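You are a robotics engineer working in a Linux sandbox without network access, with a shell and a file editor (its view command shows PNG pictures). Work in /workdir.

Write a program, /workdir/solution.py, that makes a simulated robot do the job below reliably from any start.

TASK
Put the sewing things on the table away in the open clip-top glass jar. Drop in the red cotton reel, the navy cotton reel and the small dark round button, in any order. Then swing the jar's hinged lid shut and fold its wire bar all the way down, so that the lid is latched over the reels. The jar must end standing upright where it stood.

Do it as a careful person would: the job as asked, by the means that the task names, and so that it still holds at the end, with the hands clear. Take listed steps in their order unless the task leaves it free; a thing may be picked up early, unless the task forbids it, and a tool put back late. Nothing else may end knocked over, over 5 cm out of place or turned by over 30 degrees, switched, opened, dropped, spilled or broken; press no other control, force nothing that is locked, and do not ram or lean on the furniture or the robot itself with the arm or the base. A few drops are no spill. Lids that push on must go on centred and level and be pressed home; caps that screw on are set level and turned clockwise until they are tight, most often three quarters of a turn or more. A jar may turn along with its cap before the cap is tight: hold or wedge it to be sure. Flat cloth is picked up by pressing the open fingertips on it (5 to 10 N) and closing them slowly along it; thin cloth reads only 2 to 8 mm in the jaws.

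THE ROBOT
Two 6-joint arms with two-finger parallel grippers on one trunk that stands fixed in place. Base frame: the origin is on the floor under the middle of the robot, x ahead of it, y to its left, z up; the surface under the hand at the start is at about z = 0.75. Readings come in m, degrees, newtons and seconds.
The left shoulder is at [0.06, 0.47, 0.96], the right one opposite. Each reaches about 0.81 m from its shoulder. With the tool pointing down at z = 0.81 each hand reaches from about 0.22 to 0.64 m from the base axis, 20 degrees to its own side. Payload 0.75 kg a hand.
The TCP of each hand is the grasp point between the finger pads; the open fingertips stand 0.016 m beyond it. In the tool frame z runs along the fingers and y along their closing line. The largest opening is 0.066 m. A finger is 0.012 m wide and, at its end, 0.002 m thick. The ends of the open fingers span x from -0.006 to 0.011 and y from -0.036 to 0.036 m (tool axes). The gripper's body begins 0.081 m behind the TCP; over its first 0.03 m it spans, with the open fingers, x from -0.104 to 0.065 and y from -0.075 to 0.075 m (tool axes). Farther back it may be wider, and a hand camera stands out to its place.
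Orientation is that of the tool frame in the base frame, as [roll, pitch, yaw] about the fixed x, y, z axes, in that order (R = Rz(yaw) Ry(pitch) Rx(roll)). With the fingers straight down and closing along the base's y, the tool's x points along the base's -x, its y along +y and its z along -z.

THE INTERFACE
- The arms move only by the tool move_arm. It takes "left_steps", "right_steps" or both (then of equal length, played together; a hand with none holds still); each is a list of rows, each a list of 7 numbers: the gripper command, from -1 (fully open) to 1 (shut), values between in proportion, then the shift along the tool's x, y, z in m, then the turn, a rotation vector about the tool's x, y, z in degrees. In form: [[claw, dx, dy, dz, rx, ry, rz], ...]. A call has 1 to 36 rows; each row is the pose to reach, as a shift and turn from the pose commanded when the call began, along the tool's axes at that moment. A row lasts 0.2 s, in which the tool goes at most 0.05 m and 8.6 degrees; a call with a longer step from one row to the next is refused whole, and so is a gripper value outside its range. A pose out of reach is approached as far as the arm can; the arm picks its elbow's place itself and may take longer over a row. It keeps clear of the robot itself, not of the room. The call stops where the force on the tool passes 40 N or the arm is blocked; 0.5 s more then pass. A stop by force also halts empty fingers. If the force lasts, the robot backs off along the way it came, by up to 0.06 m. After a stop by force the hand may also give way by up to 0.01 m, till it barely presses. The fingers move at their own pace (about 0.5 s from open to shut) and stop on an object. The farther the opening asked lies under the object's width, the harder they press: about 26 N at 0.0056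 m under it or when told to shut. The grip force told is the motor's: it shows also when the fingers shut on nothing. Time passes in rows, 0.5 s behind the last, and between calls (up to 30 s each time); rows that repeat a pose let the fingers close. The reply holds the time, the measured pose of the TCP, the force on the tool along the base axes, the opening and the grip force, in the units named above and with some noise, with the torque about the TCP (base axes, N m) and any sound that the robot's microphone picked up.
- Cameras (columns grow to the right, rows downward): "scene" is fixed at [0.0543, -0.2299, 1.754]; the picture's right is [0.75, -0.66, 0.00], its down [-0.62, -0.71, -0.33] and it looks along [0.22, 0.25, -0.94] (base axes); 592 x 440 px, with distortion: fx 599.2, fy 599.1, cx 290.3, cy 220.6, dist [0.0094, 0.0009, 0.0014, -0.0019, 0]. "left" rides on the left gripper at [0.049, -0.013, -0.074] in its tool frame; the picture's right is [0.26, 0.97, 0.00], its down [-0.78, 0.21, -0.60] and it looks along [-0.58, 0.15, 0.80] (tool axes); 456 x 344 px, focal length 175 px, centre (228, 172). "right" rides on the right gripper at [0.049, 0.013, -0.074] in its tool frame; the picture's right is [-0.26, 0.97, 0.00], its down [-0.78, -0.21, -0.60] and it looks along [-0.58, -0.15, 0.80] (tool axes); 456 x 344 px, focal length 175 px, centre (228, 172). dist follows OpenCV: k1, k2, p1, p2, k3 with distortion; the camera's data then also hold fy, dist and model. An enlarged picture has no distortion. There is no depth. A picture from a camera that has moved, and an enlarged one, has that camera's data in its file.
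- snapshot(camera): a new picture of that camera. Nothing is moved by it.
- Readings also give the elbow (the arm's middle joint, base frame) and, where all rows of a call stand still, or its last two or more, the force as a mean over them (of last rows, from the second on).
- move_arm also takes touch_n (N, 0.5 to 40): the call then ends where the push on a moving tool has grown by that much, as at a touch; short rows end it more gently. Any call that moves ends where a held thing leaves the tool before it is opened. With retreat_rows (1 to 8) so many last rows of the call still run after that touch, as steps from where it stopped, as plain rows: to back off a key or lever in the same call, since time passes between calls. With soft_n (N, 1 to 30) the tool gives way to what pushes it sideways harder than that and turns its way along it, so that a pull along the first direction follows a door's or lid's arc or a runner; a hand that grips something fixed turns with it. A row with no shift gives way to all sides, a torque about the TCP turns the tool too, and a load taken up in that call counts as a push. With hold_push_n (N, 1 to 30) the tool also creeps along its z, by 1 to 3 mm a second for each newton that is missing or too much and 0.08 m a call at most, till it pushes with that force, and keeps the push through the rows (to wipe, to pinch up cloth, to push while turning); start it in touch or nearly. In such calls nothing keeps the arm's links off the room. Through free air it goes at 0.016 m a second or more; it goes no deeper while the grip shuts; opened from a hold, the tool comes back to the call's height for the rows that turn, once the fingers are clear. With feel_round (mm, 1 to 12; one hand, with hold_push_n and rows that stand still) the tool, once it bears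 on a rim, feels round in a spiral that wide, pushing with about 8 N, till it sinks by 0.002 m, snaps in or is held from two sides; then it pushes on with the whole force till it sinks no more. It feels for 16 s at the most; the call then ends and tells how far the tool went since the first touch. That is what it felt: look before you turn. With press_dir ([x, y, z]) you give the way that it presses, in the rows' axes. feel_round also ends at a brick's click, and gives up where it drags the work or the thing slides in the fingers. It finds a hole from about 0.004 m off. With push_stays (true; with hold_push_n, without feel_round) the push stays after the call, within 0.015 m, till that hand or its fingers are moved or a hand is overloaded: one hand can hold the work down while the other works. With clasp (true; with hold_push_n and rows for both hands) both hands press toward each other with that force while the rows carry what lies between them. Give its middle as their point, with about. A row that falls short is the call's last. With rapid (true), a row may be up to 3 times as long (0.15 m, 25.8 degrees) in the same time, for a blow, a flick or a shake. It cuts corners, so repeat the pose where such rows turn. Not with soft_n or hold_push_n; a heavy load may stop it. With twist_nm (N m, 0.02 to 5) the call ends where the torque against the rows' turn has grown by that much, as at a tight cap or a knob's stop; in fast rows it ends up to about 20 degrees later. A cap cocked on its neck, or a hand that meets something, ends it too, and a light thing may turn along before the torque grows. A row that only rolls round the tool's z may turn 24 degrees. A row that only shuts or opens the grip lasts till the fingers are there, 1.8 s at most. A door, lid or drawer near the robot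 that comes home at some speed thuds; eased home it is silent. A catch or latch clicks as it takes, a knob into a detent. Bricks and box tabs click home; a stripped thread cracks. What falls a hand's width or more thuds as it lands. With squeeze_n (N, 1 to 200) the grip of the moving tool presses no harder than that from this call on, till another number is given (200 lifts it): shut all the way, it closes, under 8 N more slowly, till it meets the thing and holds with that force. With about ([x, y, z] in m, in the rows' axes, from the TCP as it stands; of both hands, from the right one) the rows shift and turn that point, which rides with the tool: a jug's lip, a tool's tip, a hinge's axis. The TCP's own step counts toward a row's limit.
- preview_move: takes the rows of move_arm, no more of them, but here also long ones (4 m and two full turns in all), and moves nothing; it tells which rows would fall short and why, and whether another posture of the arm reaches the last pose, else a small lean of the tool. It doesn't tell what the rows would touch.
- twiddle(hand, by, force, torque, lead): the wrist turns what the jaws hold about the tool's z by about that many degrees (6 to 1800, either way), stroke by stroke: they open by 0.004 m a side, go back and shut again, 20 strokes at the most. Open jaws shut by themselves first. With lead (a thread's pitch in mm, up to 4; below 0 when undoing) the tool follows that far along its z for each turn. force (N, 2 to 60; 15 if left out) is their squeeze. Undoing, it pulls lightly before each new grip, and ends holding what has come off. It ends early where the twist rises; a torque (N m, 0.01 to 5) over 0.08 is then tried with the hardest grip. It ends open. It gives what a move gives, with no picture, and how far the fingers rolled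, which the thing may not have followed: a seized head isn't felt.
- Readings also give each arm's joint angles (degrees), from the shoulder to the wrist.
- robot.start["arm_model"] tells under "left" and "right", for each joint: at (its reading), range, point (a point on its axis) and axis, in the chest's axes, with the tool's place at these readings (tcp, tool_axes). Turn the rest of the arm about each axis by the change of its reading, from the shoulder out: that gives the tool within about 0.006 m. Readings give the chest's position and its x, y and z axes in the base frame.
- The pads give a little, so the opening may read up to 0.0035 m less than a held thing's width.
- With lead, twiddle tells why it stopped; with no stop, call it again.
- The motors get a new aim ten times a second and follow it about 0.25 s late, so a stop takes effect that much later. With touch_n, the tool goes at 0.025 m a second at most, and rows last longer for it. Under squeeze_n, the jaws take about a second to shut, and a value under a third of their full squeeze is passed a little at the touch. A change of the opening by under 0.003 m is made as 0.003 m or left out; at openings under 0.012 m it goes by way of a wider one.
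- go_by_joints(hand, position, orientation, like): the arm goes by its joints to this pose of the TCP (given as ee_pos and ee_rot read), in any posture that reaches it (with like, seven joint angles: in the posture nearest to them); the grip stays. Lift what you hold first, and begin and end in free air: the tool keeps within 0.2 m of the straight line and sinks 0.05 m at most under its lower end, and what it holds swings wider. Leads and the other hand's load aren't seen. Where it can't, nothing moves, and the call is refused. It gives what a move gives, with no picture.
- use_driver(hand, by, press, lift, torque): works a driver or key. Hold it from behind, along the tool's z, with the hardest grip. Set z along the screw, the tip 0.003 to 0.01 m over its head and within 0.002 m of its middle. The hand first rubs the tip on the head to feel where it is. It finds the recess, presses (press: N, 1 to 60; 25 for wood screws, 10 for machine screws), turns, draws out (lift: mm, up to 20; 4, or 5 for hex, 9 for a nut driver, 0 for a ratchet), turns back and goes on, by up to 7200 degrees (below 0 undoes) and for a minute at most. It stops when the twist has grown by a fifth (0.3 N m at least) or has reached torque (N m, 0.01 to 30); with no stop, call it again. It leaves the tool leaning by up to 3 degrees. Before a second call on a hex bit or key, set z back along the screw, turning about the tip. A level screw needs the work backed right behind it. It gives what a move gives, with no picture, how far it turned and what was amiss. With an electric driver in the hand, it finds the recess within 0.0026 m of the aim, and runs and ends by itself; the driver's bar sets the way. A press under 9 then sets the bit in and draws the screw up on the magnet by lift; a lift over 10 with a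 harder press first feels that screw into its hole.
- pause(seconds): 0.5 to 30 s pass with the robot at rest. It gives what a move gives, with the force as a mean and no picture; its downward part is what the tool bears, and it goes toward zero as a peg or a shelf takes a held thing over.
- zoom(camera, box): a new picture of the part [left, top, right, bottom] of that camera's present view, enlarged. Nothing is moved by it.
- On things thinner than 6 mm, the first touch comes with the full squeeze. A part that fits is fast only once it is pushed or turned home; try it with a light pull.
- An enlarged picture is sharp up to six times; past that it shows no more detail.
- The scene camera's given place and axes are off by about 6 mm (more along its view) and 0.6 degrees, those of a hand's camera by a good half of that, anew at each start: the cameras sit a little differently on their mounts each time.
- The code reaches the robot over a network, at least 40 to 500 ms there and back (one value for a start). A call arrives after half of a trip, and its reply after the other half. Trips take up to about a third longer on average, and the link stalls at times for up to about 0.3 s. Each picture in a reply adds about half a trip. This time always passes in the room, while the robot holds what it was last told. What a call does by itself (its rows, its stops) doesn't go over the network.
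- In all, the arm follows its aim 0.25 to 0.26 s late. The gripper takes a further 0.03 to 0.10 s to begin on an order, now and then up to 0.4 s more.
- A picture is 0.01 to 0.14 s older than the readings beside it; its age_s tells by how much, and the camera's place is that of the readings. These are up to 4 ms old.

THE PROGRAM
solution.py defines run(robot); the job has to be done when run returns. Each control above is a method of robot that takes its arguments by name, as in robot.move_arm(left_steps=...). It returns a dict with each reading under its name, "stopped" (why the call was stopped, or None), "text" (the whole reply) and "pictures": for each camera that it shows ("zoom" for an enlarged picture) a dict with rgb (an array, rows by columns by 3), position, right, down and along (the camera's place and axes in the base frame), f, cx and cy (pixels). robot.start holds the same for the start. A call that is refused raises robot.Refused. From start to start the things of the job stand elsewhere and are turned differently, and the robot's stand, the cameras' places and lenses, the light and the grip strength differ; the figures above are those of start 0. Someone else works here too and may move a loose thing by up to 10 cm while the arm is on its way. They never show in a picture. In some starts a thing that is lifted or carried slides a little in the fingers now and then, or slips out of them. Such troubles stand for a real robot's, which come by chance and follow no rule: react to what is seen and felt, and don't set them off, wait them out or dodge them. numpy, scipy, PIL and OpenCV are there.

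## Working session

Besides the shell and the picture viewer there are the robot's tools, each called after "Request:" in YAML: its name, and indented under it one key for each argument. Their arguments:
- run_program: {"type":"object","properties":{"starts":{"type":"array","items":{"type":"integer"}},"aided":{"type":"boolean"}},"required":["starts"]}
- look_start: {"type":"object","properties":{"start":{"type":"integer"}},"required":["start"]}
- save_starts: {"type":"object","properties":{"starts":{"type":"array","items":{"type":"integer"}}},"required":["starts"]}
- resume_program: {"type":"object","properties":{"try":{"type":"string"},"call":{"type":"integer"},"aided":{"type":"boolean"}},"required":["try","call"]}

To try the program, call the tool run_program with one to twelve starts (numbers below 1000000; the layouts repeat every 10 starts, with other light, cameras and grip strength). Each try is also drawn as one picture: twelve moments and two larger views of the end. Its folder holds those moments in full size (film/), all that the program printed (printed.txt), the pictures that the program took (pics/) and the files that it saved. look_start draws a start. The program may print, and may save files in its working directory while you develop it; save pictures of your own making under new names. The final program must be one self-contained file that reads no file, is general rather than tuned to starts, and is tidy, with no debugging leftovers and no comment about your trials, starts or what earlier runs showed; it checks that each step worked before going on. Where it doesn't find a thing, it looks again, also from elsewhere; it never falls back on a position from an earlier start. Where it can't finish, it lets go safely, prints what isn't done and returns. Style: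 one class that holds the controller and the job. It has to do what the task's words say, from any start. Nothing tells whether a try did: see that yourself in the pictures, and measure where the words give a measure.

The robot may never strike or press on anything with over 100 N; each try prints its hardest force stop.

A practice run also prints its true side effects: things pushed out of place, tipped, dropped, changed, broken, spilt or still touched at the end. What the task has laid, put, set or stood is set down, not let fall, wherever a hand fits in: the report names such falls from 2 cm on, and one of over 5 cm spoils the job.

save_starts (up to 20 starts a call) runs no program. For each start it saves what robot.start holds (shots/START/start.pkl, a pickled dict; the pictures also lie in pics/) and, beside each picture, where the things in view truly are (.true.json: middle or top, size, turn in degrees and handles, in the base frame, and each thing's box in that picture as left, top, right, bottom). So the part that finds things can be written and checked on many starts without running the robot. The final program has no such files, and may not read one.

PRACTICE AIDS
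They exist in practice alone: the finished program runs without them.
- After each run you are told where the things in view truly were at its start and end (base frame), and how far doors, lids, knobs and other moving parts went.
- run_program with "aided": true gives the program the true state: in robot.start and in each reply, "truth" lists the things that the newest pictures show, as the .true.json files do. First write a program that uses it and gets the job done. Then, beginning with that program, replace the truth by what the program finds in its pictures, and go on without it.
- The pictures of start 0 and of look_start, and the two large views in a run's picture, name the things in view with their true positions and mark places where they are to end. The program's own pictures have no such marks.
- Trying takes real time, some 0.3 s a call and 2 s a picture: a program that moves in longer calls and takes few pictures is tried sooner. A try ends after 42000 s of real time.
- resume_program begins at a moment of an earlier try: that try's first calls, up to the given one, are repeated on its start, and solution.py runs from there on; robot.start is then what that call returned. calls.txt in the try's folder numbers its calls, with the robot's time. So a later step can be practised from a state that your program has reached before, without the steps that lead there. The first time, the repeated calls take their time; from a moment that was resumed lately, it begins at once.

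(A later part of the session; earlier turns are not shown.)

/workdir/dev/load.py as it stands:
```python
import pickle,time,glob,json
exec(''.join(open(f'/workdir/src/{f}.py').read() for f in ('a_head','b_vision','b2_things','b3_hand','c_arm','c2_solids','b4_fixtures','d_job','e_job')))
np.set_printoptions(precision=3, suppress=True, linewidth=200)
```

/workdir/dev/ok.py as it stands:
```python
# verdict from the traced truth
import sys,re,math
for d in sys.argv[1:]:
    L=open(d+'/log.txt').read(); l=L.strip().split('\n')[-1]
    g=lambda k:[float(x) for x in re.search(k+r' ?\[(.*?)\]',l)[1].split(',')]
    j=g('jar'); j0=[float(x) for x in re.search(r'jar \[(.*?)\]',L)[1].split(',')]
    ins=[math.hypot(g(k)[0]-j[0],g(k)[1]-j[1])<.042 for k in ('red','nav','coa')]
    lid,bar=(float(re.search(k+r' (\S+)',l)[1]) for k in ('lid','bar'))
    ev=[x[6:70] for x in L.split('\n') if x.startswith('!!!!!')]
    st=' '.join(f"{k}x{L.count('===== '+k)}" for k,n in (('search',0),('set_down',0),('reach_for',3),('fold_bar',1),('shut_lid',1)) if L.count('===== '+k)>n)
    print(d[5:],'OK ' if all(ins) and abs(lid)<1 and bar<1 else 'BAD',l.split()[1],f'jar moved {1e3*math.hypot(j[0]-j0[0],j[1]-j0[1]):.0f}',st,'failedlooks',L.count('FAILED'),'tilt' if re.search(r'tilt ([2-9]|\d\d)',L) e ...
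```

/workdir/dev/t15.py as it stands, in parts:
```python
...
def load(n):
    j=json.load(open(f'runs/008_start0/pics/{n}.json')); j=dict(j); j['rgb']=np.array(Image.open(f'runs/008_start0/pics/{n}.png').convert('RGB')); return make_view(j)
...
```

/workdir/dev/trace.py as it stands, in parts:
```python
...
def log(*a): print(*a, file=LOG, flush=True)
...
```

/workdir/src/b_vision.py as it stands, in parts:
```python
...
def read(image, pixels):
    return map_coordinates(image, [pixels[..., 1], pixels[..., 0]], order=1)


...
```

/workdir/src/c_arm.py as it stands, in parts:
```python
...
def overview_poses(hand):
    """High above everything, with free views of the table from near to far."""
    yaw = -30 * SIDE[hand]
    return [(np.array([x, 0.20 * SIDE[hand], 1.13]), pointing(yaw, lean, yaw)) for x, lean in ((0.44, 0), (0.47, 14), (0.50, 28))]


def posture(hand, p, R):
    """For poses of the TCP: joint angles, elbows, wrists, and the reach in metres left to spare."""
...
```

Request:
run_program:
  starts: [110,111,112,113,114,115,116,117,118,119]
  aided: true

```text
start 110: the program ran to its end; ended at 345 s after 231 calls; force stops 0; side effects: none; picture: runs/030_start110/film.png
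truly, at the start (base frame, m): red cotton reel middle [0.404, 0.036, 0.767], turned 158.0 degrees; empty preserving jar middle [0.277, -0.022, 0.82], turned -139.0 degrees; navy cotton reel middle [0.412, -0.271, 0.767], turned -37.0 degrees; coat button middle [0.356, -0.221, 0.752], turned -113.0 degrees; empty preserving jar lid middle [0.328, -0.082, 0.932], turned to 115.0 degrees (shut 0.0, open 115.0); empty preserving jar clip middle [0.231, 0.032, 0.888], turned to 110.0 degrees (shut 0.0, open 110.0); coffee mill crank middle [0.6, 0.107, 0.944], turned to -0.0 degrees (shut 0.0, open 360.0); sponge middle [0.43, 0.25, 0.766]; hand coffee mill middle [0.6, 0.05, 0.833], turned 0.0 degrees; coffee mill drawer middle [0.6, 0.025, 0.792], turned 0.0 degrees
truly, at the end (base frame, m): red cotton reel middle [0.288, -0.043, 0.769], turned 26.0 degrees; empty preserving jar middle [0.277, -0.022, 0.82], turned -139.0 degrees; navy cotton reel middle [0.27, -0.01, 0.772], turned -133.0 degrees; coat button middle [0.274, -0.017, 0.757], turned 154.0 degrees; empty preserving jar lid middle [0.277, -0.022, 0.899], turned to -0.0 degrees (shut 0.0, open 115.0); empty preserving jar clip middle [0.242, 0.019, 0.858], turned to 0.2 degrees (shut 0.0, open 110.0); sponge middle [0.43, 0.25, 0.766]
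truly, parts that move: empty preserving jar lid turns from 0 (shut) to 115 (open) degrees: 115 at the start, -0 to 115 on the way, -0 at the end; empty preserving jar clip turns from 0 (shut) to 110 (open) degrees: 110 at the start, 0.2 to 110 on the way, 0.2 at the end; coffee mill crank turns from 0 (shut) to 360 (open) degrees: -0 at the start, -0 to -0 on the way, -0 at the end; nutcracker lever turns from 0 (shut) to 85 (open) degrees: 85 at the start, 85 to 85 on the way, 85 at the end

start 111: the program ran to its end; ended at 358 s after 228 calls; force stops 0; side effects: none; picture: runs/030_start111/film.png
truly, at the start (base frame, m): red cotton reel middle [0.451, 0.134, 0.767], turned 7.0 degrees; empty preserving jar middle [0.362, 0.001, 0.82], turned 36.0 degrees; navy cotton reel middle [0.441, -0.121, 0.767], turned -107.0 degrees; coat button middle [0.256, -0.166, 0.752], turned -126.0 degrees; empty preserving jar lid middle [0.316, 0.065, 0.932], turned to 115.0 degrees (shut 0.0, open 115.0); empty preserving jar clip middle [0.404, -0.056, 0.888], turned to 110.0 degrees (shut 0.0, open 110.0); coffee mill crank middle [0.65, 0.157, 0.944], turned to -0.0 degrees (shut 0.0, open 360.0); sponge middle [0.48, 0.3, 0.766]
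truly, at the end (base frame, m): red cotton reel middle [0.356, -0.014, 0.769], turned 161.0 degrees; empty preserving jar middle [0.362, 0.001, 0.82], turned 36.0 degrees; coat button middle [0.335, 0.014, 0.757], turned -19.0 degrees; empty preserving jar lid middle [0.362, 0.001, 0.899], turned to -0.0 degrees (shut 0.0, open 115.0); empty preserving jar clip middle [0.393, -0.042, 0.858], turned to 0.1 degrees (shut 0.0, open 110.0); sponge middle [0.48, 0.3, 0.766]
truly, parts that move: empty preserving jar lid turns from 0 (shut) to 115 (open) degrees: 115 at the start, -0 to 115 on the way, -0 at the end; empty preserving jar clip turns from 0 (shut) to 110 (open) degrees: 110 at the start, 0.1 to 110 on the way, 0.1 at the end; coffee mill crank turns from 0 (shut) to 360 (open) degrees: -0 at the start, -0 to -0 on the way, -0 at the end; nutcracker lever turns from 0 (shut) to 85 (open) degrees: 85 at the start, 85 to 85 on the way, 85 at the end

start 112: the program ran to its end; ended at 433 s after 242 calls; force stops 0; side effects: none; picture: runs/030_start112/film.png
truly, at the start (base frame, m): red cotton reel middle [0.375, 0.072, 0.767], turned 37.0 degrees; empty preserving jar middle [0.41, -0.04, 0.82], turned 126.0 degrees; navy cotton reel middle [0.233, -0.171, 0.767], turned 139.0 degrees; coat button middle [0.41, -0.166, 0.752], turned 159.0 degrees; empty preserving jar lid middle [0.346, -0.087, 0.932], turned to 115.0 degrees (shut 0.0, open 115.0); empty preserving jar clip middle [0.467, 0.002, 0.888], turned to 110.0 degrees (shut 0.0, open 110.0); coffee mill crank middle [0.6, 0.107, 0.944], turned to -0.0 degrees (shut 0.0, open 360.0); sponge middle [0.43, 0.25, 0.766]; hand coffee mill middle [0.6, 0.05, 0.833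], turned 0.0 degrees; coffee mill drawer middle [0.6, 0.025, 0.792], turned 0.0 degrees
truly, at the end (base frame, m): red cotton reel middle [0.426, -0.046, 0.771], turned 49.0 degrees; empty preserving jar middle [0.41, -0.04, 0.82], turned 126.0 degrees; navy cotton reel middle [0.393, -0.025, 0.769], turned 69.0 degrees; coat button middle [0.422, -0.029, 0.757], turned 131.0 degrees; empty preserving jar lid middle [0.41, -0.04, 0.899], turned to -0.0 degrees (shut 0.0, open 115.0); empty preserving jar clip middle [0.454, -0.008, 0.858], turned to 0.2 degrees (shut 0.0, open 110.0); sponge middle [0.43, 0.25, 0.766]
truly, parts that move: empty preserving jar lid turns from 0 (shut) to 115 (open) degrees: 115 at the start, -0 to 115 on the way, -0 at the end; empty preserving jar clip turns from 0 (shut) to 110 (open) degrees: 110 at the start, 0.2 to 110 on the way, 0.2 at the end; coffee mill crank turns from 0 (shut) to 360 (open) degrees: -0 at the start, -0 to -0 on the way, -0 at the end; nutcracker lever turns from 0 (shut) to 85 (open) degrees: 85 at the start, 85 to 85 on the way, 85 at the end
Setback: the reel isn't where it was seen.

start 113: the program ran to its end; ended at 375 s after 250 calls; force stops 0; side effects: none; picture: runs/030_start113/film.png
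truly, at the start (base frame, m): red cotton reel middle [0.488, 0.147, 0.767], turned -35.0 degrees; empty preserving jar middle [0.41, -0.008, 0.82], turned 76.0 degrees; navy cotton reel middle [0.586, -0.204, 0.767], turned -148.0 degrees; coat button middle [0.272, -0.028, 0.752], turned 87.0 degrees; empty preserving jar lid middle [0.334, 0.011, 0.932], turned to 115.0 degrees (shut 0.0, open 115.0); empty preserving jar clip middle [0.479, -0.025, 0.888], turned to 110.0 degrees (shut 0.0, open 110.0); coffee mill crank middle [0.7, 0.157, 0.944], turned to -0.0 degrees (shut 0.0, open 360.0); sponge middle [0.53, 0.3, 0.766]
truly, at the end (base frame, m): red cotton reel middle [0.417, -0.022, 0.769], turned -147.0 degrees; empty preserving jar middle [0.409, -0.009, 0.82], turned 77.0 degrees; navy cotton reel middle [0.401, 0.005, 0.772], turned -38.0 degrees; coat button middle [0.431, 0.01, 0.757], turned -163.0 degrees; empty preserving jar lid middle [0.409, -0.009, 0.899], turned to -0.0 degrees (shut 0.0, open 115.0); empty preserving jar clip middle [0.462, -0.021, 0.858], turned to 0.2 degrees (shut 0.0, open 110.0); sponge middle [0.53, 0.3, 0.766]
truly, parts that move: empty preserving jar lid turns from 0 (shut) to 115 (open) degrees: 115 at the start, -0 to 115 on the way, -0 at the end; empty preserving jar clip turns from 0 (shut) to 110 (open) degrees: 110 at the start, 0.2 to 110 on the way, 0.2 at the end; coffee mill crank turns from 0 (shut) to 360 (open) degrees: -0 at the start, -0 to -0 on the way, -0 at the end; nutcracker lever turns from 0 (shut) to 85 (open) degrees: 85 at the start, 85 to 85 on the way, 85 at the end
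Setback: the reel isn't where it was seen.

start 114: the program ran to its end; ended at 340 s after 230 calls; force stops 0; side effects: none; picture: runs/030_start114/film.png
truly, at the start (base frame, m): red cotton reel middle [0.213, 0.151, 0.767], turned 43.0 degrees; empty preserving jar middle [0.374, -0.011, 0.82], turned 54.0 degrees; navy cotton reel middle [0.409, -0.224, 0.767], turned 48.0 degrees; coat button middle [0.242, 0.067, 0.752], turned 150.0 degrees; empty preserving jar lid middle [0.31, 0.035, 0.932], turned to 115.0 degrees (shut 0.0, open 115.0); empty preserving jar clip middle [0.431, -0.052, 0.888], turned to 110.0 degrees (shut 0.0, open 110.0); coffee mill crank middle [0.6, 0.157, 0.944], turned to -0.0 degrees (shut 0.0, open 360.0); sponge middle [0.43, 0.3, 0.766]; hand coffee mill middle [0.6, 0.1, 0.833], turned 0.0 degrees; coffee mill drawer middle [0.6, 0.075, 0.792], turned 0.0 degrees
truly, at the end (base frame, m): red cotton reel middle [0.377, -0.031, 0.772], turned 161.0 degrees; empty preserving jar middle [0.373, -0.011, 0.82], turned 55.0 degrees; navy cotton reel middle [0.368, -0.003, 0.772], turned -73.0 degrees; coat button middle [0.372, -0.018, 0.791], turned -173.0 degrees; empty preserving jar lid middle [0.373, -0.011, 0.899], turned to -0.0 degrees (shut 0.0, open 115.0); empty preserving jar clip middle [0.417, -0.042, 0.858], turned to 0.2 degrees (shut 0.0, open 110.0); sponge middle [0.43, 0.3, 0.766]
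truly, parts that move: empty preserving jar lid turns from 0 (shut) to 115 (open) degrees: 115 at the start, -0 to 115 on the way, -0 at the end; empty preserving jar clip turns from 0 (shut) to 110 (open) degrees: 110 at the start, 0.2 to 110 on the way, 0.2 at the end; coffee mill crank turns from 0 (shut) to 360 (open) degrees: -0 at the start, -0 to -0 on the way, -0 at the end; nutcracker lever turns from 0 (shut) to 85 (open) degrees: 85 at the start, 85 to 85 on the way, 85 at the end

start 115: the program ran to its end; ended at 339 s after 245 calls; force stops 0; side effects: none; picture: runs/030_start115/film.png
truly, at the start (base frame, m): red cotton reel middle [0.295, 0.155, 0.767], turned -57.0 degrees; empty preserving jar middle [0.416, 0.146, 0.82], turned 7.0 degrees; navy cotton reel middle [0.295, -0.146, 0.767], turned -115.0 degrees; coat button middle [0.279, 0.046, 0.752], turned -102.0 degrees; empty preserving jar lid middle [0.406, 0.224, 0.932], turned to 115.0 degrees (shut 0.0, open 115.0); empty preserving jar clip middle [0.425, 0.076, 0.888], turned to 110.0 degrees (shut 0.0, open 110.0); coffee mill crank middle [0.6, 0.157, 0.944], turned to -0.0 degrees (shut 0.0, open 360.0); sponge middle [0.43, 0.3, 0.766]; coffee mill drawer middle [0.6, 0.075, 0.792], turned 0.0 degrees; hand coffee mill middle [0.6, 0.1, 0.833], turned 0.0 degrees
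truly, at the end (base frame, m): red cotton reel middle [0.42, 0.122, 0.774], turned 4.0 degrees; empty preserving jar middle [0.417, 0.146, 0.82], turned 6.0 degrees; navy cotton reel middle [0.418, 0.169, 0.771], turned -23.0 degrees; empty preserving jar lid middle [0.417, 0.146, 0.899], turned to -0.0 degrees (shut 0.0, open 115.0); empty preserving jar clip middle [0.423, 0.092, 0.858], turned to 0.1 degrees (shut 0.0, open 110.0); sponge middle [0.43, 0.3, 0.766]; coffee mill crank middle [0.6, 0.157, 0.944], turned to -0.0 degrees (shut 0.0, open 360.0)
truly, parts that move: empty preserving jar lid turns from 0 (shut) to 115 (open) degrees: 115 at the start, -0 to 115 on the way, -0 at the end; empty preserving jar clip turns from 0 (shut) to 110 (open) degrees: 110 at the start, 0.1 to 110 on the way, 0.1 at the end; coffee mill crank turns from 0 (shut) to 360 (open) degrees: -0 at the start, -0 to -0 on the way, -0 at the end; nutcracker lever turns from 0 (shut) to 85 (open) degrees: 85 at the start, 85 to 85 on the way, 85 at the end

start 116: the program ran to its end; ended at 319 s after 228 calls; force stops 0; side effects: none; picture: runs/030_start116/film.png
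truly, at the start (base frame, m): red cotton reel middle [0.308, 0.298, 0.767], turned 30.0 degrees; empty preserving jar middle [0.315, 0.174, 0.82], turned 144.0 degrees; navy cotton reel middle [0.314, -0.084, 0.767], turned -171.0 degrees; coat button middle [0.308, 0.051, 0.752], turned 39.0 degrees; empty preserving jar lid middle [0.269, 0.11, 0.932], turned to 115.0 degrees (shut 0.0, open 115.0); empty preserving jar clip middle [0.356, 0.231, 0.888], turned to 110.0 degrees (shut 0.0, open 110.0); coffee mill crank middle [0.6, 0.207, 0.944], turned to -0.0 degrees (shut 0.0, open 360.0); coffee mill drawer middle [0.6, 0.125, 0.792], turned 0.0 degrees; hand coffee mill middle [0.6, 0.15, 0.833], turned 0.0 degrees; sponge middle [0.43, 0.35, 0.766]
truly, at the end (base frame, m): red cotton reel middle [0.323, 0.181, 0.772], turned 1.0 degrees; empty preserving jar middle [0.315, 0.174, 0.82], turned 144.0 degrees; navy cotton reel middle [0.302, 0.155, 0.769], turned 115.0 degrees; coat button middle [0.324, 0.139, 0.766], turned -74.0 degrees; empty preserving jar lid middle [0.315, 0.174, 0.899], turned to -0.0 degrees (shut 0.0, open 115.0); empty preserving jar clip middle [0.346, 0.218, 0.858], turned to 0.0 degrees (shut 0.0, open 110.0); sponge middle [0.43, 0.35, 0.766]; coffee mill crank middle [0.6, 0.207, 0.944], turned to -0.0 degrees (shut 0.0, open 360.0); walnut middle [0.578, 0.362, 0.769], turned -120.0 degrees
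truly, parts that move: empty preserving jar lid turns from 0 (shut) to 115 (open) degrees: 115 at the start, -0 to 115 on the way, -0 at the end; empty preserving jar clip turns from 0 (shut) to 110 (open) degrees: 110 at the start, -0 to 110 on the way, 0 at the end; coffee mill crank turns from 0 (shut) to 360 (open) degrees: -0 at the start, -0 to -0 on the way, -0 at the end; nutcracker lever turns from 0 (shut) to 85 (open) degrees: 85 at the start, 85 to 85 on the way, 85 at the end

start 117: the program ran to its end; ended at 425 s after 272 calls; force stops 0; side effects: none; picture: runs/030_start117/film.png
truly, at the start (base frame, m): red cotton reel middle [0.31, 0.339, 0.767], turned 39.0 degrees; empty preserving jar middle [0.415, 0.153, 0.82], turned -154.0 degrees; navy cotton reel middle [0.355, -0.216, 0.767], turned 8.0 degrees; coat button middle [0.275, 0.137, 0.752], turned 100.0 degrees; empty preserving jar lid middle [0.449, 0.082, 0.932], turned to 115.0 degrees (shut 0.0, open 115.0); empty preserving jar clip middle [0.384, 0.217, 0.888], turned to 110.0 degrees (shut 0.0, open 110.0); coffee mill crank middle [0.6, 0.207, 0.944], turned to -0.0 degrees (shut 0.0, open 360.0); sponge middle [0.43, 0.35, 0.766]
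truly, at the end (base frame, m): red cotton reel middle [0.418, 0.173, 0.769], turned -16.0 degrees; empty preserving jar middle [0.416, 0.151, 0.82], turned -155.0 degrees; navy cotton reel middle [0.426, 0.131, 0.772], turned 152.0 degrees; coat button middle [0.417, 0.134, 0.757], turned 47.0 degrees; empty preserving jar lid middle [0.416, 0.151, 0.899], turned to -0.0 degrees (shut 0.0, open 115.0); empty preserving jar clip middle [0.393, 0.2, 0.858], turned to -0.0 degrees (shut 0.0, open 110.0); sponge middle [0.43, 0.35, 0.766]; coffee mill crank middle [0.6, 0.207, 0.944], turned to -0.0 degrees (shut 0.0, open 360.0); walnut middle [0.578, 0.362, 0.769], turned -120.0 degrees
truly, parts that move: empty preserving jar lid turns from 0 (shut) to 115 (open) degrees: 115 at the start, -0 to 115 on the way, -0 at the end; empty preserving jar clip turns from 0 (shut) to 110 (open) degrees: 110 at the start, -0 to 110 on the way, -0 at the end; coffee mill crank turns from 0 (shut) to 360 (open) degrees: -0 at the start, -0 to -0 on the way, -0 at the end; nutcracker lever turns from 0 (shut) to 85 (open) degrees: 85 at the start, 85 to 85 on the way, 85 at the end

start 118: the program ran to its end; ended at 370 s after 228 calls; force stops 0; side effects: none; picture: runs/030_start118/film.png
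truly, at the start (base frame, m): red cotton reel middle [0.351, 0.202, 0.767], turned 69.0 degrees; empty preserving jar middle [0.322, 0.044, 0.82], turned -30.0 degrees; navy cotton reel middle [0.379, -0.145, 0.767], turned -4.0 degrees; coat button middle [0.443, -0.07, 0.752], turned 55.0 degrees; empty preserving jar lid middle [0.361, 0.113, 0.932], turned to 115.0 degrees (shut 0.0, open 115.0); empty preserving jar clip middle [0.287, -0.018, 0.888], turned to 110.0 degrees (shut 0.0, open 110.0); coffee mill crank middle [0.6, 0.157, 0.944], turned to -0.0 degrees (shut 0.0, open 360.0); sponge middle [0.43, 0.3, 0.766]; hand coffee mill middle [0.6, 0.1, 0.833], turned 0.0 degrees; coffee mill drawer middle [0.6, 0.075, 0.792], turned 0.0 degrees; walnut middle [0.578, 0.312, 0.769], turned -120.0 degrees; walnut middle [0.6, 0.275, 0.769], turned 0.0 degrees; walnut dish middle [0.6, 0.3, 0.768], turned -90.0 degrees
truly, at the end (base frame, m): red cotton reel middle [0.317, 0.02, 0.769], turned -100.0 degrees; empty preserving jar middle [0.323, 0.045, 0.82], turned -29.0 degrees; navy cotton reel middle [0.331, 0.057, 0.776], turned 39.0 degrees; coat button middle [0.338, 0.073, 0.757], turned 6.0 degrees; empty preserving jar lid middle [0.323, 0.045, 0.899], turned to -0.0 degrees (shut 0.0, open 115.0); empty preserving jar clip middle [0.296, -0.002, 0.858], turned to -0.0 degrees (shut 0.0, open 110.0); sponge middle [0.43, 0.3, 0.766]; walnut middle [0.578, 0.312, 0.769], turned -120.0 degrees
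truly, parts that move: empty preserving jar lid turns from 0 (shut) to 115 (open) degrees: 115 at the start, -0 to 115 on the way, -0 at the end; empty preserving jar clip turns from 0 (shut) to 110 (open) degrees: 110 at the start, -0 to 110 on the way, -0 at the end; coffee mill crank turns from 0 (shut) to 360 (open) degrees: -0 at the start, -0 to -0 on the way, -0 at the end; nutcracker lever turns from 0 (shut) to 85 (open) degrees: 85 at the start, 85 to 85 on the way, 85 at the end

start 119: the program ran to its end; ended at 370 s after 227 calls; force stops 0; side effects: none; picture: runs/030_start119/film.png
truly, at the start (base frame, m): red cotton reel middle [0.328, 0.115, 0.767], turned -136.0 degrees; empty preserving jar middle [0.407, -0.004, 0.82], turned -81.0 degrees; navy cotton reel middle [0.503, -0.084, 0.767], turned -106.0 degrees; coat button middle [0.459, -0.153, 0.752], turned -11.0 degrees; empty preserving jar lid middle [0.485, 0.008, 0.932], turned to 115.0 degrees (shut 0.0, open 115.0); empty preserving jar clip middle [0.337, -0.015, 0.888], turned to 110.0 degrees (shut 0.0, open 110.0); coffee mill crank middle [0.65, 0.157, 0.944], turned to -0.0 degrees (shut 0.0, open 360.0); sponge middle [0.48, 0.3, 0.766]
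truly, at the end (base frame, m): red cotton reel middle [0.426, -0.019, 0.776], turned -74.0 degrees; empty preserving jar middle [0.408, -0.004, 0.82], turned -81.0 degrees; navy cotton reel middle [0.405, 0.019, 0.769], turned -177.0 degrees; coat button middle [0.407, -0.013, 0.757], turned -18.0 degrees; empty preserving jar lid middle [0.408, -0.004, 0.899], turned to -0.0 degrees (shut 0.0, open 115.0); empty preserving jar clip middle [0.355, -0.013, 0.858], turned to 0.0 degrees (shut 0.0, open 110.0)
truly, parts that move: empty preserving jar lid turns from 0 (shut) to 115 (open) degrees: 115 at the start, -0 to 115 on the way, -0 at the end; empty preserving jar clip turns from 0 (shut) to 110 (open) degrees: 110 at the start, -0 to 110 on the way, 0 at the end; coffee mill crank turns from 0 (shut) to 360 (open) degrees: -0 at the start, -0 to -0 on the way, -0 at the end; nutcracker lever turns from 0 (shut) to 85 (open) degrees: 85 at the start, 85 to 85 on the way, 85 at the end
```

```bash
cd /workdir && python dev/ok.py runs/030*
```

```text
030_start110 OK  231 jar moved 0  failedlooks 0  []
030_start111 OK  228 jar moved 0  failedlooks 0  []
030_start112 OK  242 jar moved 0 reach_forx4 failedlooks 0  ["reach_for the reel isn't where it was seen"]
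030_start113 OK  250 jar moved 1 reach_forx4 failedlooks 0  ["reach_for the reel isn't where it was seen"]
030_start114 OK  230 jar moved 1  failedlooks 0  []
030_start115 OK  245 jar moved 1  failedlooks 1  []
030_start116 OK  228 jar moved 0  failedlooks 0  []
030_start117 OK  272 jar moved 2 set_downx1 reach_forx4 failedlooks 0  []
030_start118 OK  228 jar moved 1  failedlooks 1  []
030_start119 OK  227 jar moved 1  failedlooks 0  []
```

```bash
cd /workdir; cat > dev/margins.py <<'EOF'
import re,sys
for d in sys.argv[1:]:
    L=open(d+'/log.txt').read(); lines=L.split('\n')
    first=next(l for l in lines if l.startswith('SEEN'))
    sc=re.findall(r"\('(\w+)', array\(\[[^\]]*\]\), ([\d.]+)",first)
    sup=[]; cur=[]
    for l in lines:
        if 'fit_jar' in l: cur.append(float(l.split()[-1]))
        elif l.startswith('   JAR'): sup.append(max(cur)); cur=[]
    spots=[float(l.rstrip(')').split()[-1]) if 'None' not in l else 0 for l in lines if l.startswith('   spot')]
    F=max(int(x) for x in re.findall(r' F (\d+) gap',L))
    extra=max(len(re.findall(r"\('\w+', array",l))-len(re.findall(r"'\w+'",l.split('] ')[-1] if False else l[l.rindex('[',0,l.index(']',l.index('] ',l.index('SEEN'))+1) if False else len(l)):])) for l in lines if l.startswith('SEEN [')) if False else ''
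    print(d[-3:],' '.join(k[0]+v for k,v in sc),'| jar',min(sup),'| spot',sorted(spots)[:2],'| F',F,'| floor',''.join(x[0] for x in re.findall(r'floor_changed (\w+)',L)),'| shows',''.join(x[0] for x in re.findall(r'shows_jar (\w+)',L)),'| clicks',L.count('click'),'hold' if 'bear_on' in L else '')
EOF
python dev/margins.py runs/029* runs/030*
```

```text
100 b0.7 r0.66 r0.62 | jar 0.54 | spot [0.59, 0.62] | F 35 | floor TTT | shows TTTTT | clicks 1 
101 r0.81 r0.8 b0.53 | jar 0.54 | spot [0, 0.45] | F 30 | floor TTT | shows TTTTT | clicks 1 
102 r0.83 r0.79 b0.79 | jar 0.56 | spot [0.48, 0.64] | F 31 | floor TTT | shows TTTTT | clicks 1 
103 r0.79 r0.79 b0.66 | jar 0.6 | spot [0.47, 0.49] | F 34 | floor TTT | shows TTTTT | clicks 1 
104 r0.81 r0.69 b0.64 | jar 0.47 | spot [0.33, 0.45] | F 35 | floor TTT | shows TTTTT | clicks 1 
105 r0.82 r0.73 b0.62 | jar 0.49 | spot [0.49, 0.57] | F 33 | floor TTT | shows TTTTT | clicks 1 
106 r0.8 b0.75 r0.71 | jar 0.53 | spot [0.54, 0.56] | F 34 | floor TTT | shows TTTTT | clicks 1 
107 r0.8 r0.77 b0.76 | jar 0.54 | spot [0.49, 0.55] | F 35 | floor TTT | shows TTTTT | clicks 1 
108 r0.76 b0.73 r0.7 | jar 0.52 | spot [0.56, 0.57] | F 33 | floor TTT | shows TTTTT | clicks 1 
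109 r0.71 r0.67 b0.62 | jar 0.42 | spot [0.49, 0.51] | F 36 | floor TTT | shows TTTTT | clicks 1 
110 r0.79 r0.77 b0.73 | jar 0.56 | spot [0.63, 0.63] | F 36 | floor TTT | shows TTTTT | clicks 1 
111 r0.78 r0.77 b0.53 | jar 0.56 | spot [0.44, 0.47] | F 29 | floor TTT | shows TTTTT | clicks 1 
112 r0.78 b0.77 r0.74 | jar 0.54 | spot [0, 0.53] | F 30 | floor TTT | shows TTTTT | clicks 1 
113 r0.74 r0.69 b0.32 | jar 0.57 | spot [0, 0.41] | F 34 | floor TTT | shows TTTTT | clicks 1 
114 r0.8 r0.66 b0.59 | jar 0.51 | spot [0.4, 0.56] | F 31 | floor TTT | shows TTTTT | clicks 1 
115 r0.72 r0.7 b0.57 | jar 0.56 | spot [0.52, 0.58] | F 34 | floor TTT | shows TTTTTT | clicks 1 hold
116 b0.78 r0.77 r0.69 | jar 0.54 | spot [0.49, 0.56] | F 35 | floor TTT | shows TTTTT | clicks 1 
117 b0.81 r0.65 r0.63 | jar 0.51 | spot [0.43, 0.48] | F 36 | floor TTT | shows TTTTT | clicks 1 
118 r0.79 r0.71 b0.67 | jar 0.54 | spot [0.57, 0.58] | F 33 | floor TTT | shows TTTTT | clicks 1 
119 r0.74 b0.7 r0.69 | jar 0.44 | spot [0.54, 0.59] | F 35 | floor TTT | shows TTTTT | clicks 1 
```

```bash
cd /workdir && cat > dev/t61.py <<'EOF'
exec(open('dev/load.py').read())
for h in ('left',):
    for p,R in overview_poses(h): j,_,_,sp=posture(h,p,R); print(p,j,sp)
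rows=[]
for run in sorted(glob.glob('runs/029*')+glob.glob('runs/030*')):
    for k,(a,r) in enumerate(pickle.load(open(run+'/views.pkl','rb'))['raw']):
        h='left' if 'left_steps' in a else 'right'
        p=np.array(r[h+'_ee_pos']); R=Rotation.from_euler('xyz',r[h+'_ee_rot'],degrees=True).as_matrix(); j,_,_,sp=posture(h,p,R)
        rows.append((np.linalg.norm(r[h+'_ft_force']),sp,j[4],p[2],k,int(run[-3:]),*j[:3]))
rows=np.array(rows)
for lo,hi in ((0,.02),(.02,.025),(.025,.03),(.03,.04),(.04,.05),(.05,.07),(.07,.1),(.1,.2),(.2,1)):
    m=(rows[:,1]>=lo)&(rows[:,1]<hi)
    if m.any(): print(lo,hi,m.sum(),np.percentile(rows[m,0],[50,90,99,100]))
print(rows[np.argsort(-rows[:,0])[:14]].round(3))
m=rows[:,4]>16; print(rows[m][np.argsort(-rows[m,0])[:8]].round(3))
EOF
python dev/t61.py
```

```text
[0.44 0.2  1.13] [-35.395  29.683  32.743  -0.    117.574  -5.395] 0.010652959345339719
[0.47 0.2  1.13] [-33.734  20.622  49.038   0.908  96.368  -3.523] 0.03268866367542367
[0.5  0.2  1.13] [-31.876  14.082  62.4     0.909  75.532  -1.884] 0.05941927635391131
0 0.02 72 [31.22  34.273 35.73  36.448]
0.02 0.025 20 [32.101 34.971 35.711 35.754]
0.025 0.03 33 [14.673 31.359 32.621 32.74 ]
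0.03 0.04 118 [11.695 30.876 33.09  33.507]
0.04 0.05 207 [ 9.703 28.465 31.497 31.725]
0.05 0.07 696 [ 9.835 26.07  28.668 32.676]
0.07 0.1 628 [ 9.118 22.096 25.326 28.343]
0.1 0.2 1063 [11.052 17.87  21.425 23.785]
0.2 1 511 [ 8.851 15.348 21.488 23.592]
[[ 36.448   0.02  100.282   1.124  10.    117.     37.387  26.623  40.591]
 [ 35.754   0.024  99.373   1.13    9.    110.     34.069  24.019  43.481]
 [ 35.529   0.024  97.117   1.13    9.    109.     36.319  24.289  43.707]
 [ 35.436   0.01  117.546   1.13    8.    110.     35.504  29.915  32.357]
 [ 35.2     0.009 118.336   1.13    9.    119.     35.467  30.439  31.433]
 [ 35.004   0.01  118.124   1.131   8.    107.     35.45   29.975  32.1  ]
 [ 34.909   0.022  87.946   0.968  61.    104.    -54.514  42.765  42.402]
 [ 34.89    0.01  118.108   1.13    3.    116.    -35.422  30.36   31.659]
 [ 34.852   0.01  118.005   1.13    8.    100.     35.13   30.234  31.753]
 [ 34.384   0.01  117.617   1.129   3.    106.    -35.661  29.918  32.504]
 [ 34.287   0.018 116.071   1.129   7.    100.     32.083  26.115  39.113]
 [ 34.177   0.024  98.928   1.13    9.    103.     32.58   24.031  43.613]
 [ 34.145   0.009 118.524   1.13    8.    113.     35.15   30.654  31.139]
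 [ 33.75    0.019 115.54    1.129   7.    109.     31.619  25.493  40.068]]
[[ 34.909   0.022  87.946   0.968  61.    104.    -54.514  42.765  42.402]
 [ 32.809   0.032  83.232   0.953  62.    104.    -54.627  40.72   48.891]
 [ 32.74    0.026  82.696   0.975  92.    119.     55.575  40.946  44.867]
 [ 32.676   0.056  83.064   0.763  87.    106.    -69.512  56.317  60.864]
 [ 32.589   0.035  76.659   0.951 141.    103.     25.183  52.711  50.247]
 [ 32.418   0.038  38.204   0.91  159.    107.     55.253  50.956  52.056]
 [ 31.945   0.034  39.469   0.908 162.    117.     54.798  52.347  49.933]
 [ 31.936   0.026  75.96    0.863 159.    103.     23.072  64.181  44.892]]
```

```bash
cd /workdir && ls src dev && wc -l src/*
```

```text
dev:
build.sh
ctl.py
e1.py
e10.py
e11.py
e2.py
e3.py
e4.py
e5.py
e6.py
e7.py
e8.py
e9.py
kin.py
layouts.py
lib0.py
lint.py
load.py
margins.py
mont.py
ok.py
old
p70.py
p71.py
p72.py
p73.py
p74.py
plan_test.py
rand.py
rbuild.sh
rejob.py
sub.py
summ.sh
t1.py
t10.py
t11.py
t12.py
t13.py
t14.py
t15.py
t16.py
t17.py
t18.py
t19.py
t2.py
t20.py
t21.py
t22.py
t23.py
t24.py
t25.py
t26.py
t27.py
t28.py
t29.py
t3.py
t30.py
t31.py
t32.py
t33.py
t34.py
t35.py
t36.py
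t37.py
t38.py
t39.py
t4.py
t40.py
t41.py
t42.py
t43.py
t44.py
t45.py
t46.py
t47.py
t48.py
t49.py
t5.py
t50.py
t51.py
t52.py
t53.py
t54.py
t55.py
t56.py
t57.py
t58.py
t59.py
t6.py
t60.py
t61.py
t7.py
t8.py
t9.py
trace.py
vis.py

src:
a_head.py
b2_things.py
b3_hand.py
b4_fixtures.py
b_vision.py
c2_solids.py
c_arm.py
d_job.py
e_job.py
   83 src/a_head.py
   95 src/b2_things.py
   88 src/b3_hand.py
   58 src/b4_fixtures.py
  233 src/b_vision.py
  103 src/c2_solids.py
   95 src/c_arm.py
  378 src/d_job.py
  397 src/e_job.py
 1530 total
```

```bash
cd /workdir && cat src/a_head.py src/c_arm.py
```

```text
"""Drop two cotton reels and a button into a clip-top jar, shut its lid and fold its wire bar home.

The scene camera maps the table and measures the jar. Each hand's camera finds the tablecloth's pattern
in that map, which tells where the hand truly is, and finds the thing anew as the fingers come down.
Grasps, drops and pushes are picked from many tool orientations by their room among the solids seen.
After every step the scene is looked at again, and the next step follows from what it shows.

Lengths are in metres, angles in degrees. A pose is a place p and a matrix R whose columns are the tool's axes.
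"""
from collections import Counter
from functools import cache
from itertools import product
from types import SimpleNamespace

import cv2
import numpy as np
from scipy.ndimage import map_coordinates, maximum_filter
from scipy.optimize import least_squares, minimize
from scipy.spatial.transform import Rotation

X, Y, Z = np.eye(3)
TABLE = 0.75
AREA = np.array([[0.12, -0.50], [0.86, 0.50]])      # corners of the mapped part of the table

# The things. The jar's frame has x from its axis toward the wire bar, and z as the base's.
REEL_RADIUS, REEL_HEIGHT = 0.014, 0.034
BUTTON_RADIUS, BUTTON_HEIGHT = 0.012, 0.005
JAR_RADIUS, MOUTH_RADIUS, RIM = 0.050, 0.040, TABLE + 0.140
RING_RADIUS, RING_LEVEL = 0.0463, TABLE + 0.131
LID_RADIUS, LID_THICKNESS, LID_OPEN = 0.0486, 0.016, 115.0
LID_PIVOT = np.array([-0.050, 0.0, RIM])
BAR_LENGTH, BAR_OPEN = 0.033, 110.0
BAR_PIVOT = np.array([0.0525, 0.0, TABLE + 0.130])


# ---------------------------------------------------------------- geometry

def changed(record, **fields):
    """A copy of a record with these fields set."""
    return SimpleNamespace(**{**vars(record), **fields})


def unit(v):
    return np.asarray(v, float) / np.linalg.norm(v, axis=-1, keepdims=True)


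def turn(axis, degrees):
    """The rotation matrices about an axis by these angles."""
    spins = np.multiply.outer(np.radians(degrees), axis)
    return Rotation.from_rotvec(spins.reshape(-1, 3)).as_matrix().reshape(*spins.shape, 3)


def heading(v):
    return np.degrees(np.arctan2(v[1], v[0]))


def circle(n, start=0.0):
    """So many points on the level unit circle."""
    a = np.radians(start) + np.arange(n) * 2 * np.pi / n
    return np.c_[np.cos(a), np.sin(a), np.zeros(n)]


def lattice(*axes):
    """Every combination of these values, one in a row."""
    return np.stack(np.meshgrid(*axes, indexing="ij"), -1).reshape(-1, len(axes))


def from_jar(jar, points):
    """Points of the jar's frame in the base frame; a jar is (x, y, rise, heading of its bar)."""
    jar = np.asarray(jar, float)
    return np.asarray(points) @ np.swapaxes(turn(Z, jar[..., 3]), -1, -2) + (jar[:, None, :3] if jar.ndim > 1 else jar[:3])


def on_lid(points, angle):
    """Points given from the hinge of the shut lid, with the lid opened by that angle."""
    return LID_PIVOT + np.asarray(points) @ turn(Y, -angle).T


def on_bar(points, angle):
    """Points given from the pivot of the bar, x along it, with the bar raised by that angle."""
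    return BAR_PIVOT + np.asarray(points) @ turn(Y, 90 - angle).T


# ---------------------------------------------------------------- the arms

HANDS = ("left", "right")
SIDE = {"left": 1, "right": -1}
OTHER = {"left": "right", "right": "left"}
UPPER_ARM, ELBOW_CRANK, FOREARM, WRIST_TO_TCP = 0.3058, 11.22, 0.300, 0.200
JOINT_LOW = np.array([-170, -95, 10, -165, 15, -168])
JOINT_HIGH = np.array([170, 66, 165, 165, 121, 168])
TIP = np.array([0.0028, 0.0, 0.016])                # between the fingertips, in the tool's frame
EYE = np.array([0.049, 0.0, -0.074])                # about where the hand camera is
WIDEST = 0.066

# In degrees: how far each joint trails its command by friction, and how far by its load.
FRICTION = np.array([0.15, 1.08, 0.38, 0.18, 0.20, 0.18])
SAG = np.array([0.0, -0.75, 0.1, 0.0, -0.58, 0.0])
# The likely errors of the joint readings (degrees) and of an arm's place (metres): at first, and their change between looks.
ERROR_AT_FIRST = np.array([1.5, 1.0, 1.0, 3.5, 3.0, 3.0, 0.012, 0.012, 0.004])
ERROR_DRIFT = np.array([0.08, 0.15, 0.15, 0.4, 0.4, 0.4, 0.0008, 0.0008, 0.0008])


def shoulder(hand):
    return np.array([0.06, 0.47 * SIDE[hand], 0.96])


def pointing(yaw, lean=0.0, toward=0.0):
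    """The tool's axes: fingers down with the camera looking along yaw, then leaning toward a heading."""
    yaw, lean, toward = np.broadcast_arrays(yaw, lean, np.radians(toward))
    axis = np.stack([np.sin(toward), -np.cos(toward), 0 * toward], -1)
    return Rotation.from_rotvec(axis * np.radians(lean)[..., None]).as_matrix() @ turn(Z, yaw) @ np.diag([-1.0, 1, -1])


def rest_pose(hand):
    """Above everything, and out of the scene camera's view."""
    return np.array([0.30, 0.45 * SIDE[hand], 1.10]), pointing(-45 * SIDE[hand])


def overview_poses(hand):
    """High above everything, with free views of the table from near to far."""
    yaw = -30 * SIDE[hand]
    return [(np.array([x, 0.20 * SIDE[hand], 1.13]), pointing(yaw, lean, yaw)) for x, lean in ((0.44, 0), (0.47, 14), (0.50, 28))]


def posture(hand, p, R):
    """For poses of the TCP: joint angles, elbows, wrists, and the reach in metres left to spare."""
    wrist = p - WRIST_TO_TCP * R[..., 2]
    d = wrist - shoulder(hand)
    span = np.linalg.norm(d, axis=-1)
    swing, rise = np.arctan2(d[..., 1], d[..., 0]), np.arcsin(d[..., 2] / span)
    upper = rise + np.arccos(np.clip((UPPER_ARM ** 2 + span ** 2 - FOREARM ** 2) / (2 * UPPER_ARM * span), -1, 1))
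    fore = rise - np.arccos(np.clip((FOREARM ** 2 + span ** 2 - UPPER_ARM ** 2) / (2 * FOREARM * span), -1, 1))
    frame = turn(Z, np.degrees(swing)) @ turn(Y, -np.degrees(fore))
    m = np.swapaxes(frame, -1, -2) @ R @ turn(Y, -90)
    joints = np.degrees(np.stack([swing, np.pi / 2 - upper, upper - fore, np.arctan2(m[..., 1, 0], -m[..., 2, 0]),
                                  np.arccos(np.clip(m[..., 0, 0], -1, 1)), np.arctan2(m[..., 0, 1], m[..., 0, 2])], -1))
    return joints + [0, -ELBOW_CRANK, ELBOW_CRANK, 0, 0, 0], wrist - FOREARM * frame[..., 0], wrist, UPPER_ARM + FOREARM - span


def tool_pose(hand, joints):
    """The poses of the TCP at these joint angles."""
    swing, lift, elbow, roll, bend, spin = np.moveaxis(joints, -1, 0)
    frame = turn(Z, swing) @ turn(Y, lift + elbow - 90)
    R = frame @ turn(X, roll) @ turn(Y, bend) @ turn(X, spin) @ turn(Y, 90)
    upper = (turn(Z, swing) @ turn(Y, lift + ELBOW_CRANK))[..., 2]
    return shoulder(hand) + UPPER_ARM * upper + FOREARM * frame[..., 0] + WRIST_TO_TCP * R[..., 2], R


def between(a, b, share):
    """The pose at that share of the way from a to b."""
    spin = Rotation.from_matrix(a[1].T @ b[1]).as_rotvec()
    return a[0] + share * (b[0] - a[0]), a[1] @ Rotation.from_rotvec(share * spin).as_matrix()


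def angle_between(R, Q):
    return np.degrees(Rotation.from_matrix(np.swapaxes(R, -1, -2) @ Q).magnitude())


def spaced(way, step, degrees):
    """Poses along a way, without its first, at most a step and so many degrees apart."""
    poses = []
    for a, b in zip(way, way[1:]):
        n = max(1, int(np.ceil(max(np.linalg.norm(b[0] - a[0]) / step, angle_between(a[1], b[1]) / degrees))))
        poses += [between(a, b, k / n) for k in range(1, n + 1)]
    return poses


def step_between(a, b):
    """The shift and the turn from pose a to pose b, in the axes of a."""
    return [*((b[0] - a[0]) @ a[1]).tolist(), *Rotation.from_matrix(a[1].T @ b[1]).as_rotvec(degrees=True).tolist()]


def claw_for(gap):
    """The gripper command for an opening."""
    return float(np.clip(1 - 2 * gap / WIDEST, -1, 1))
```

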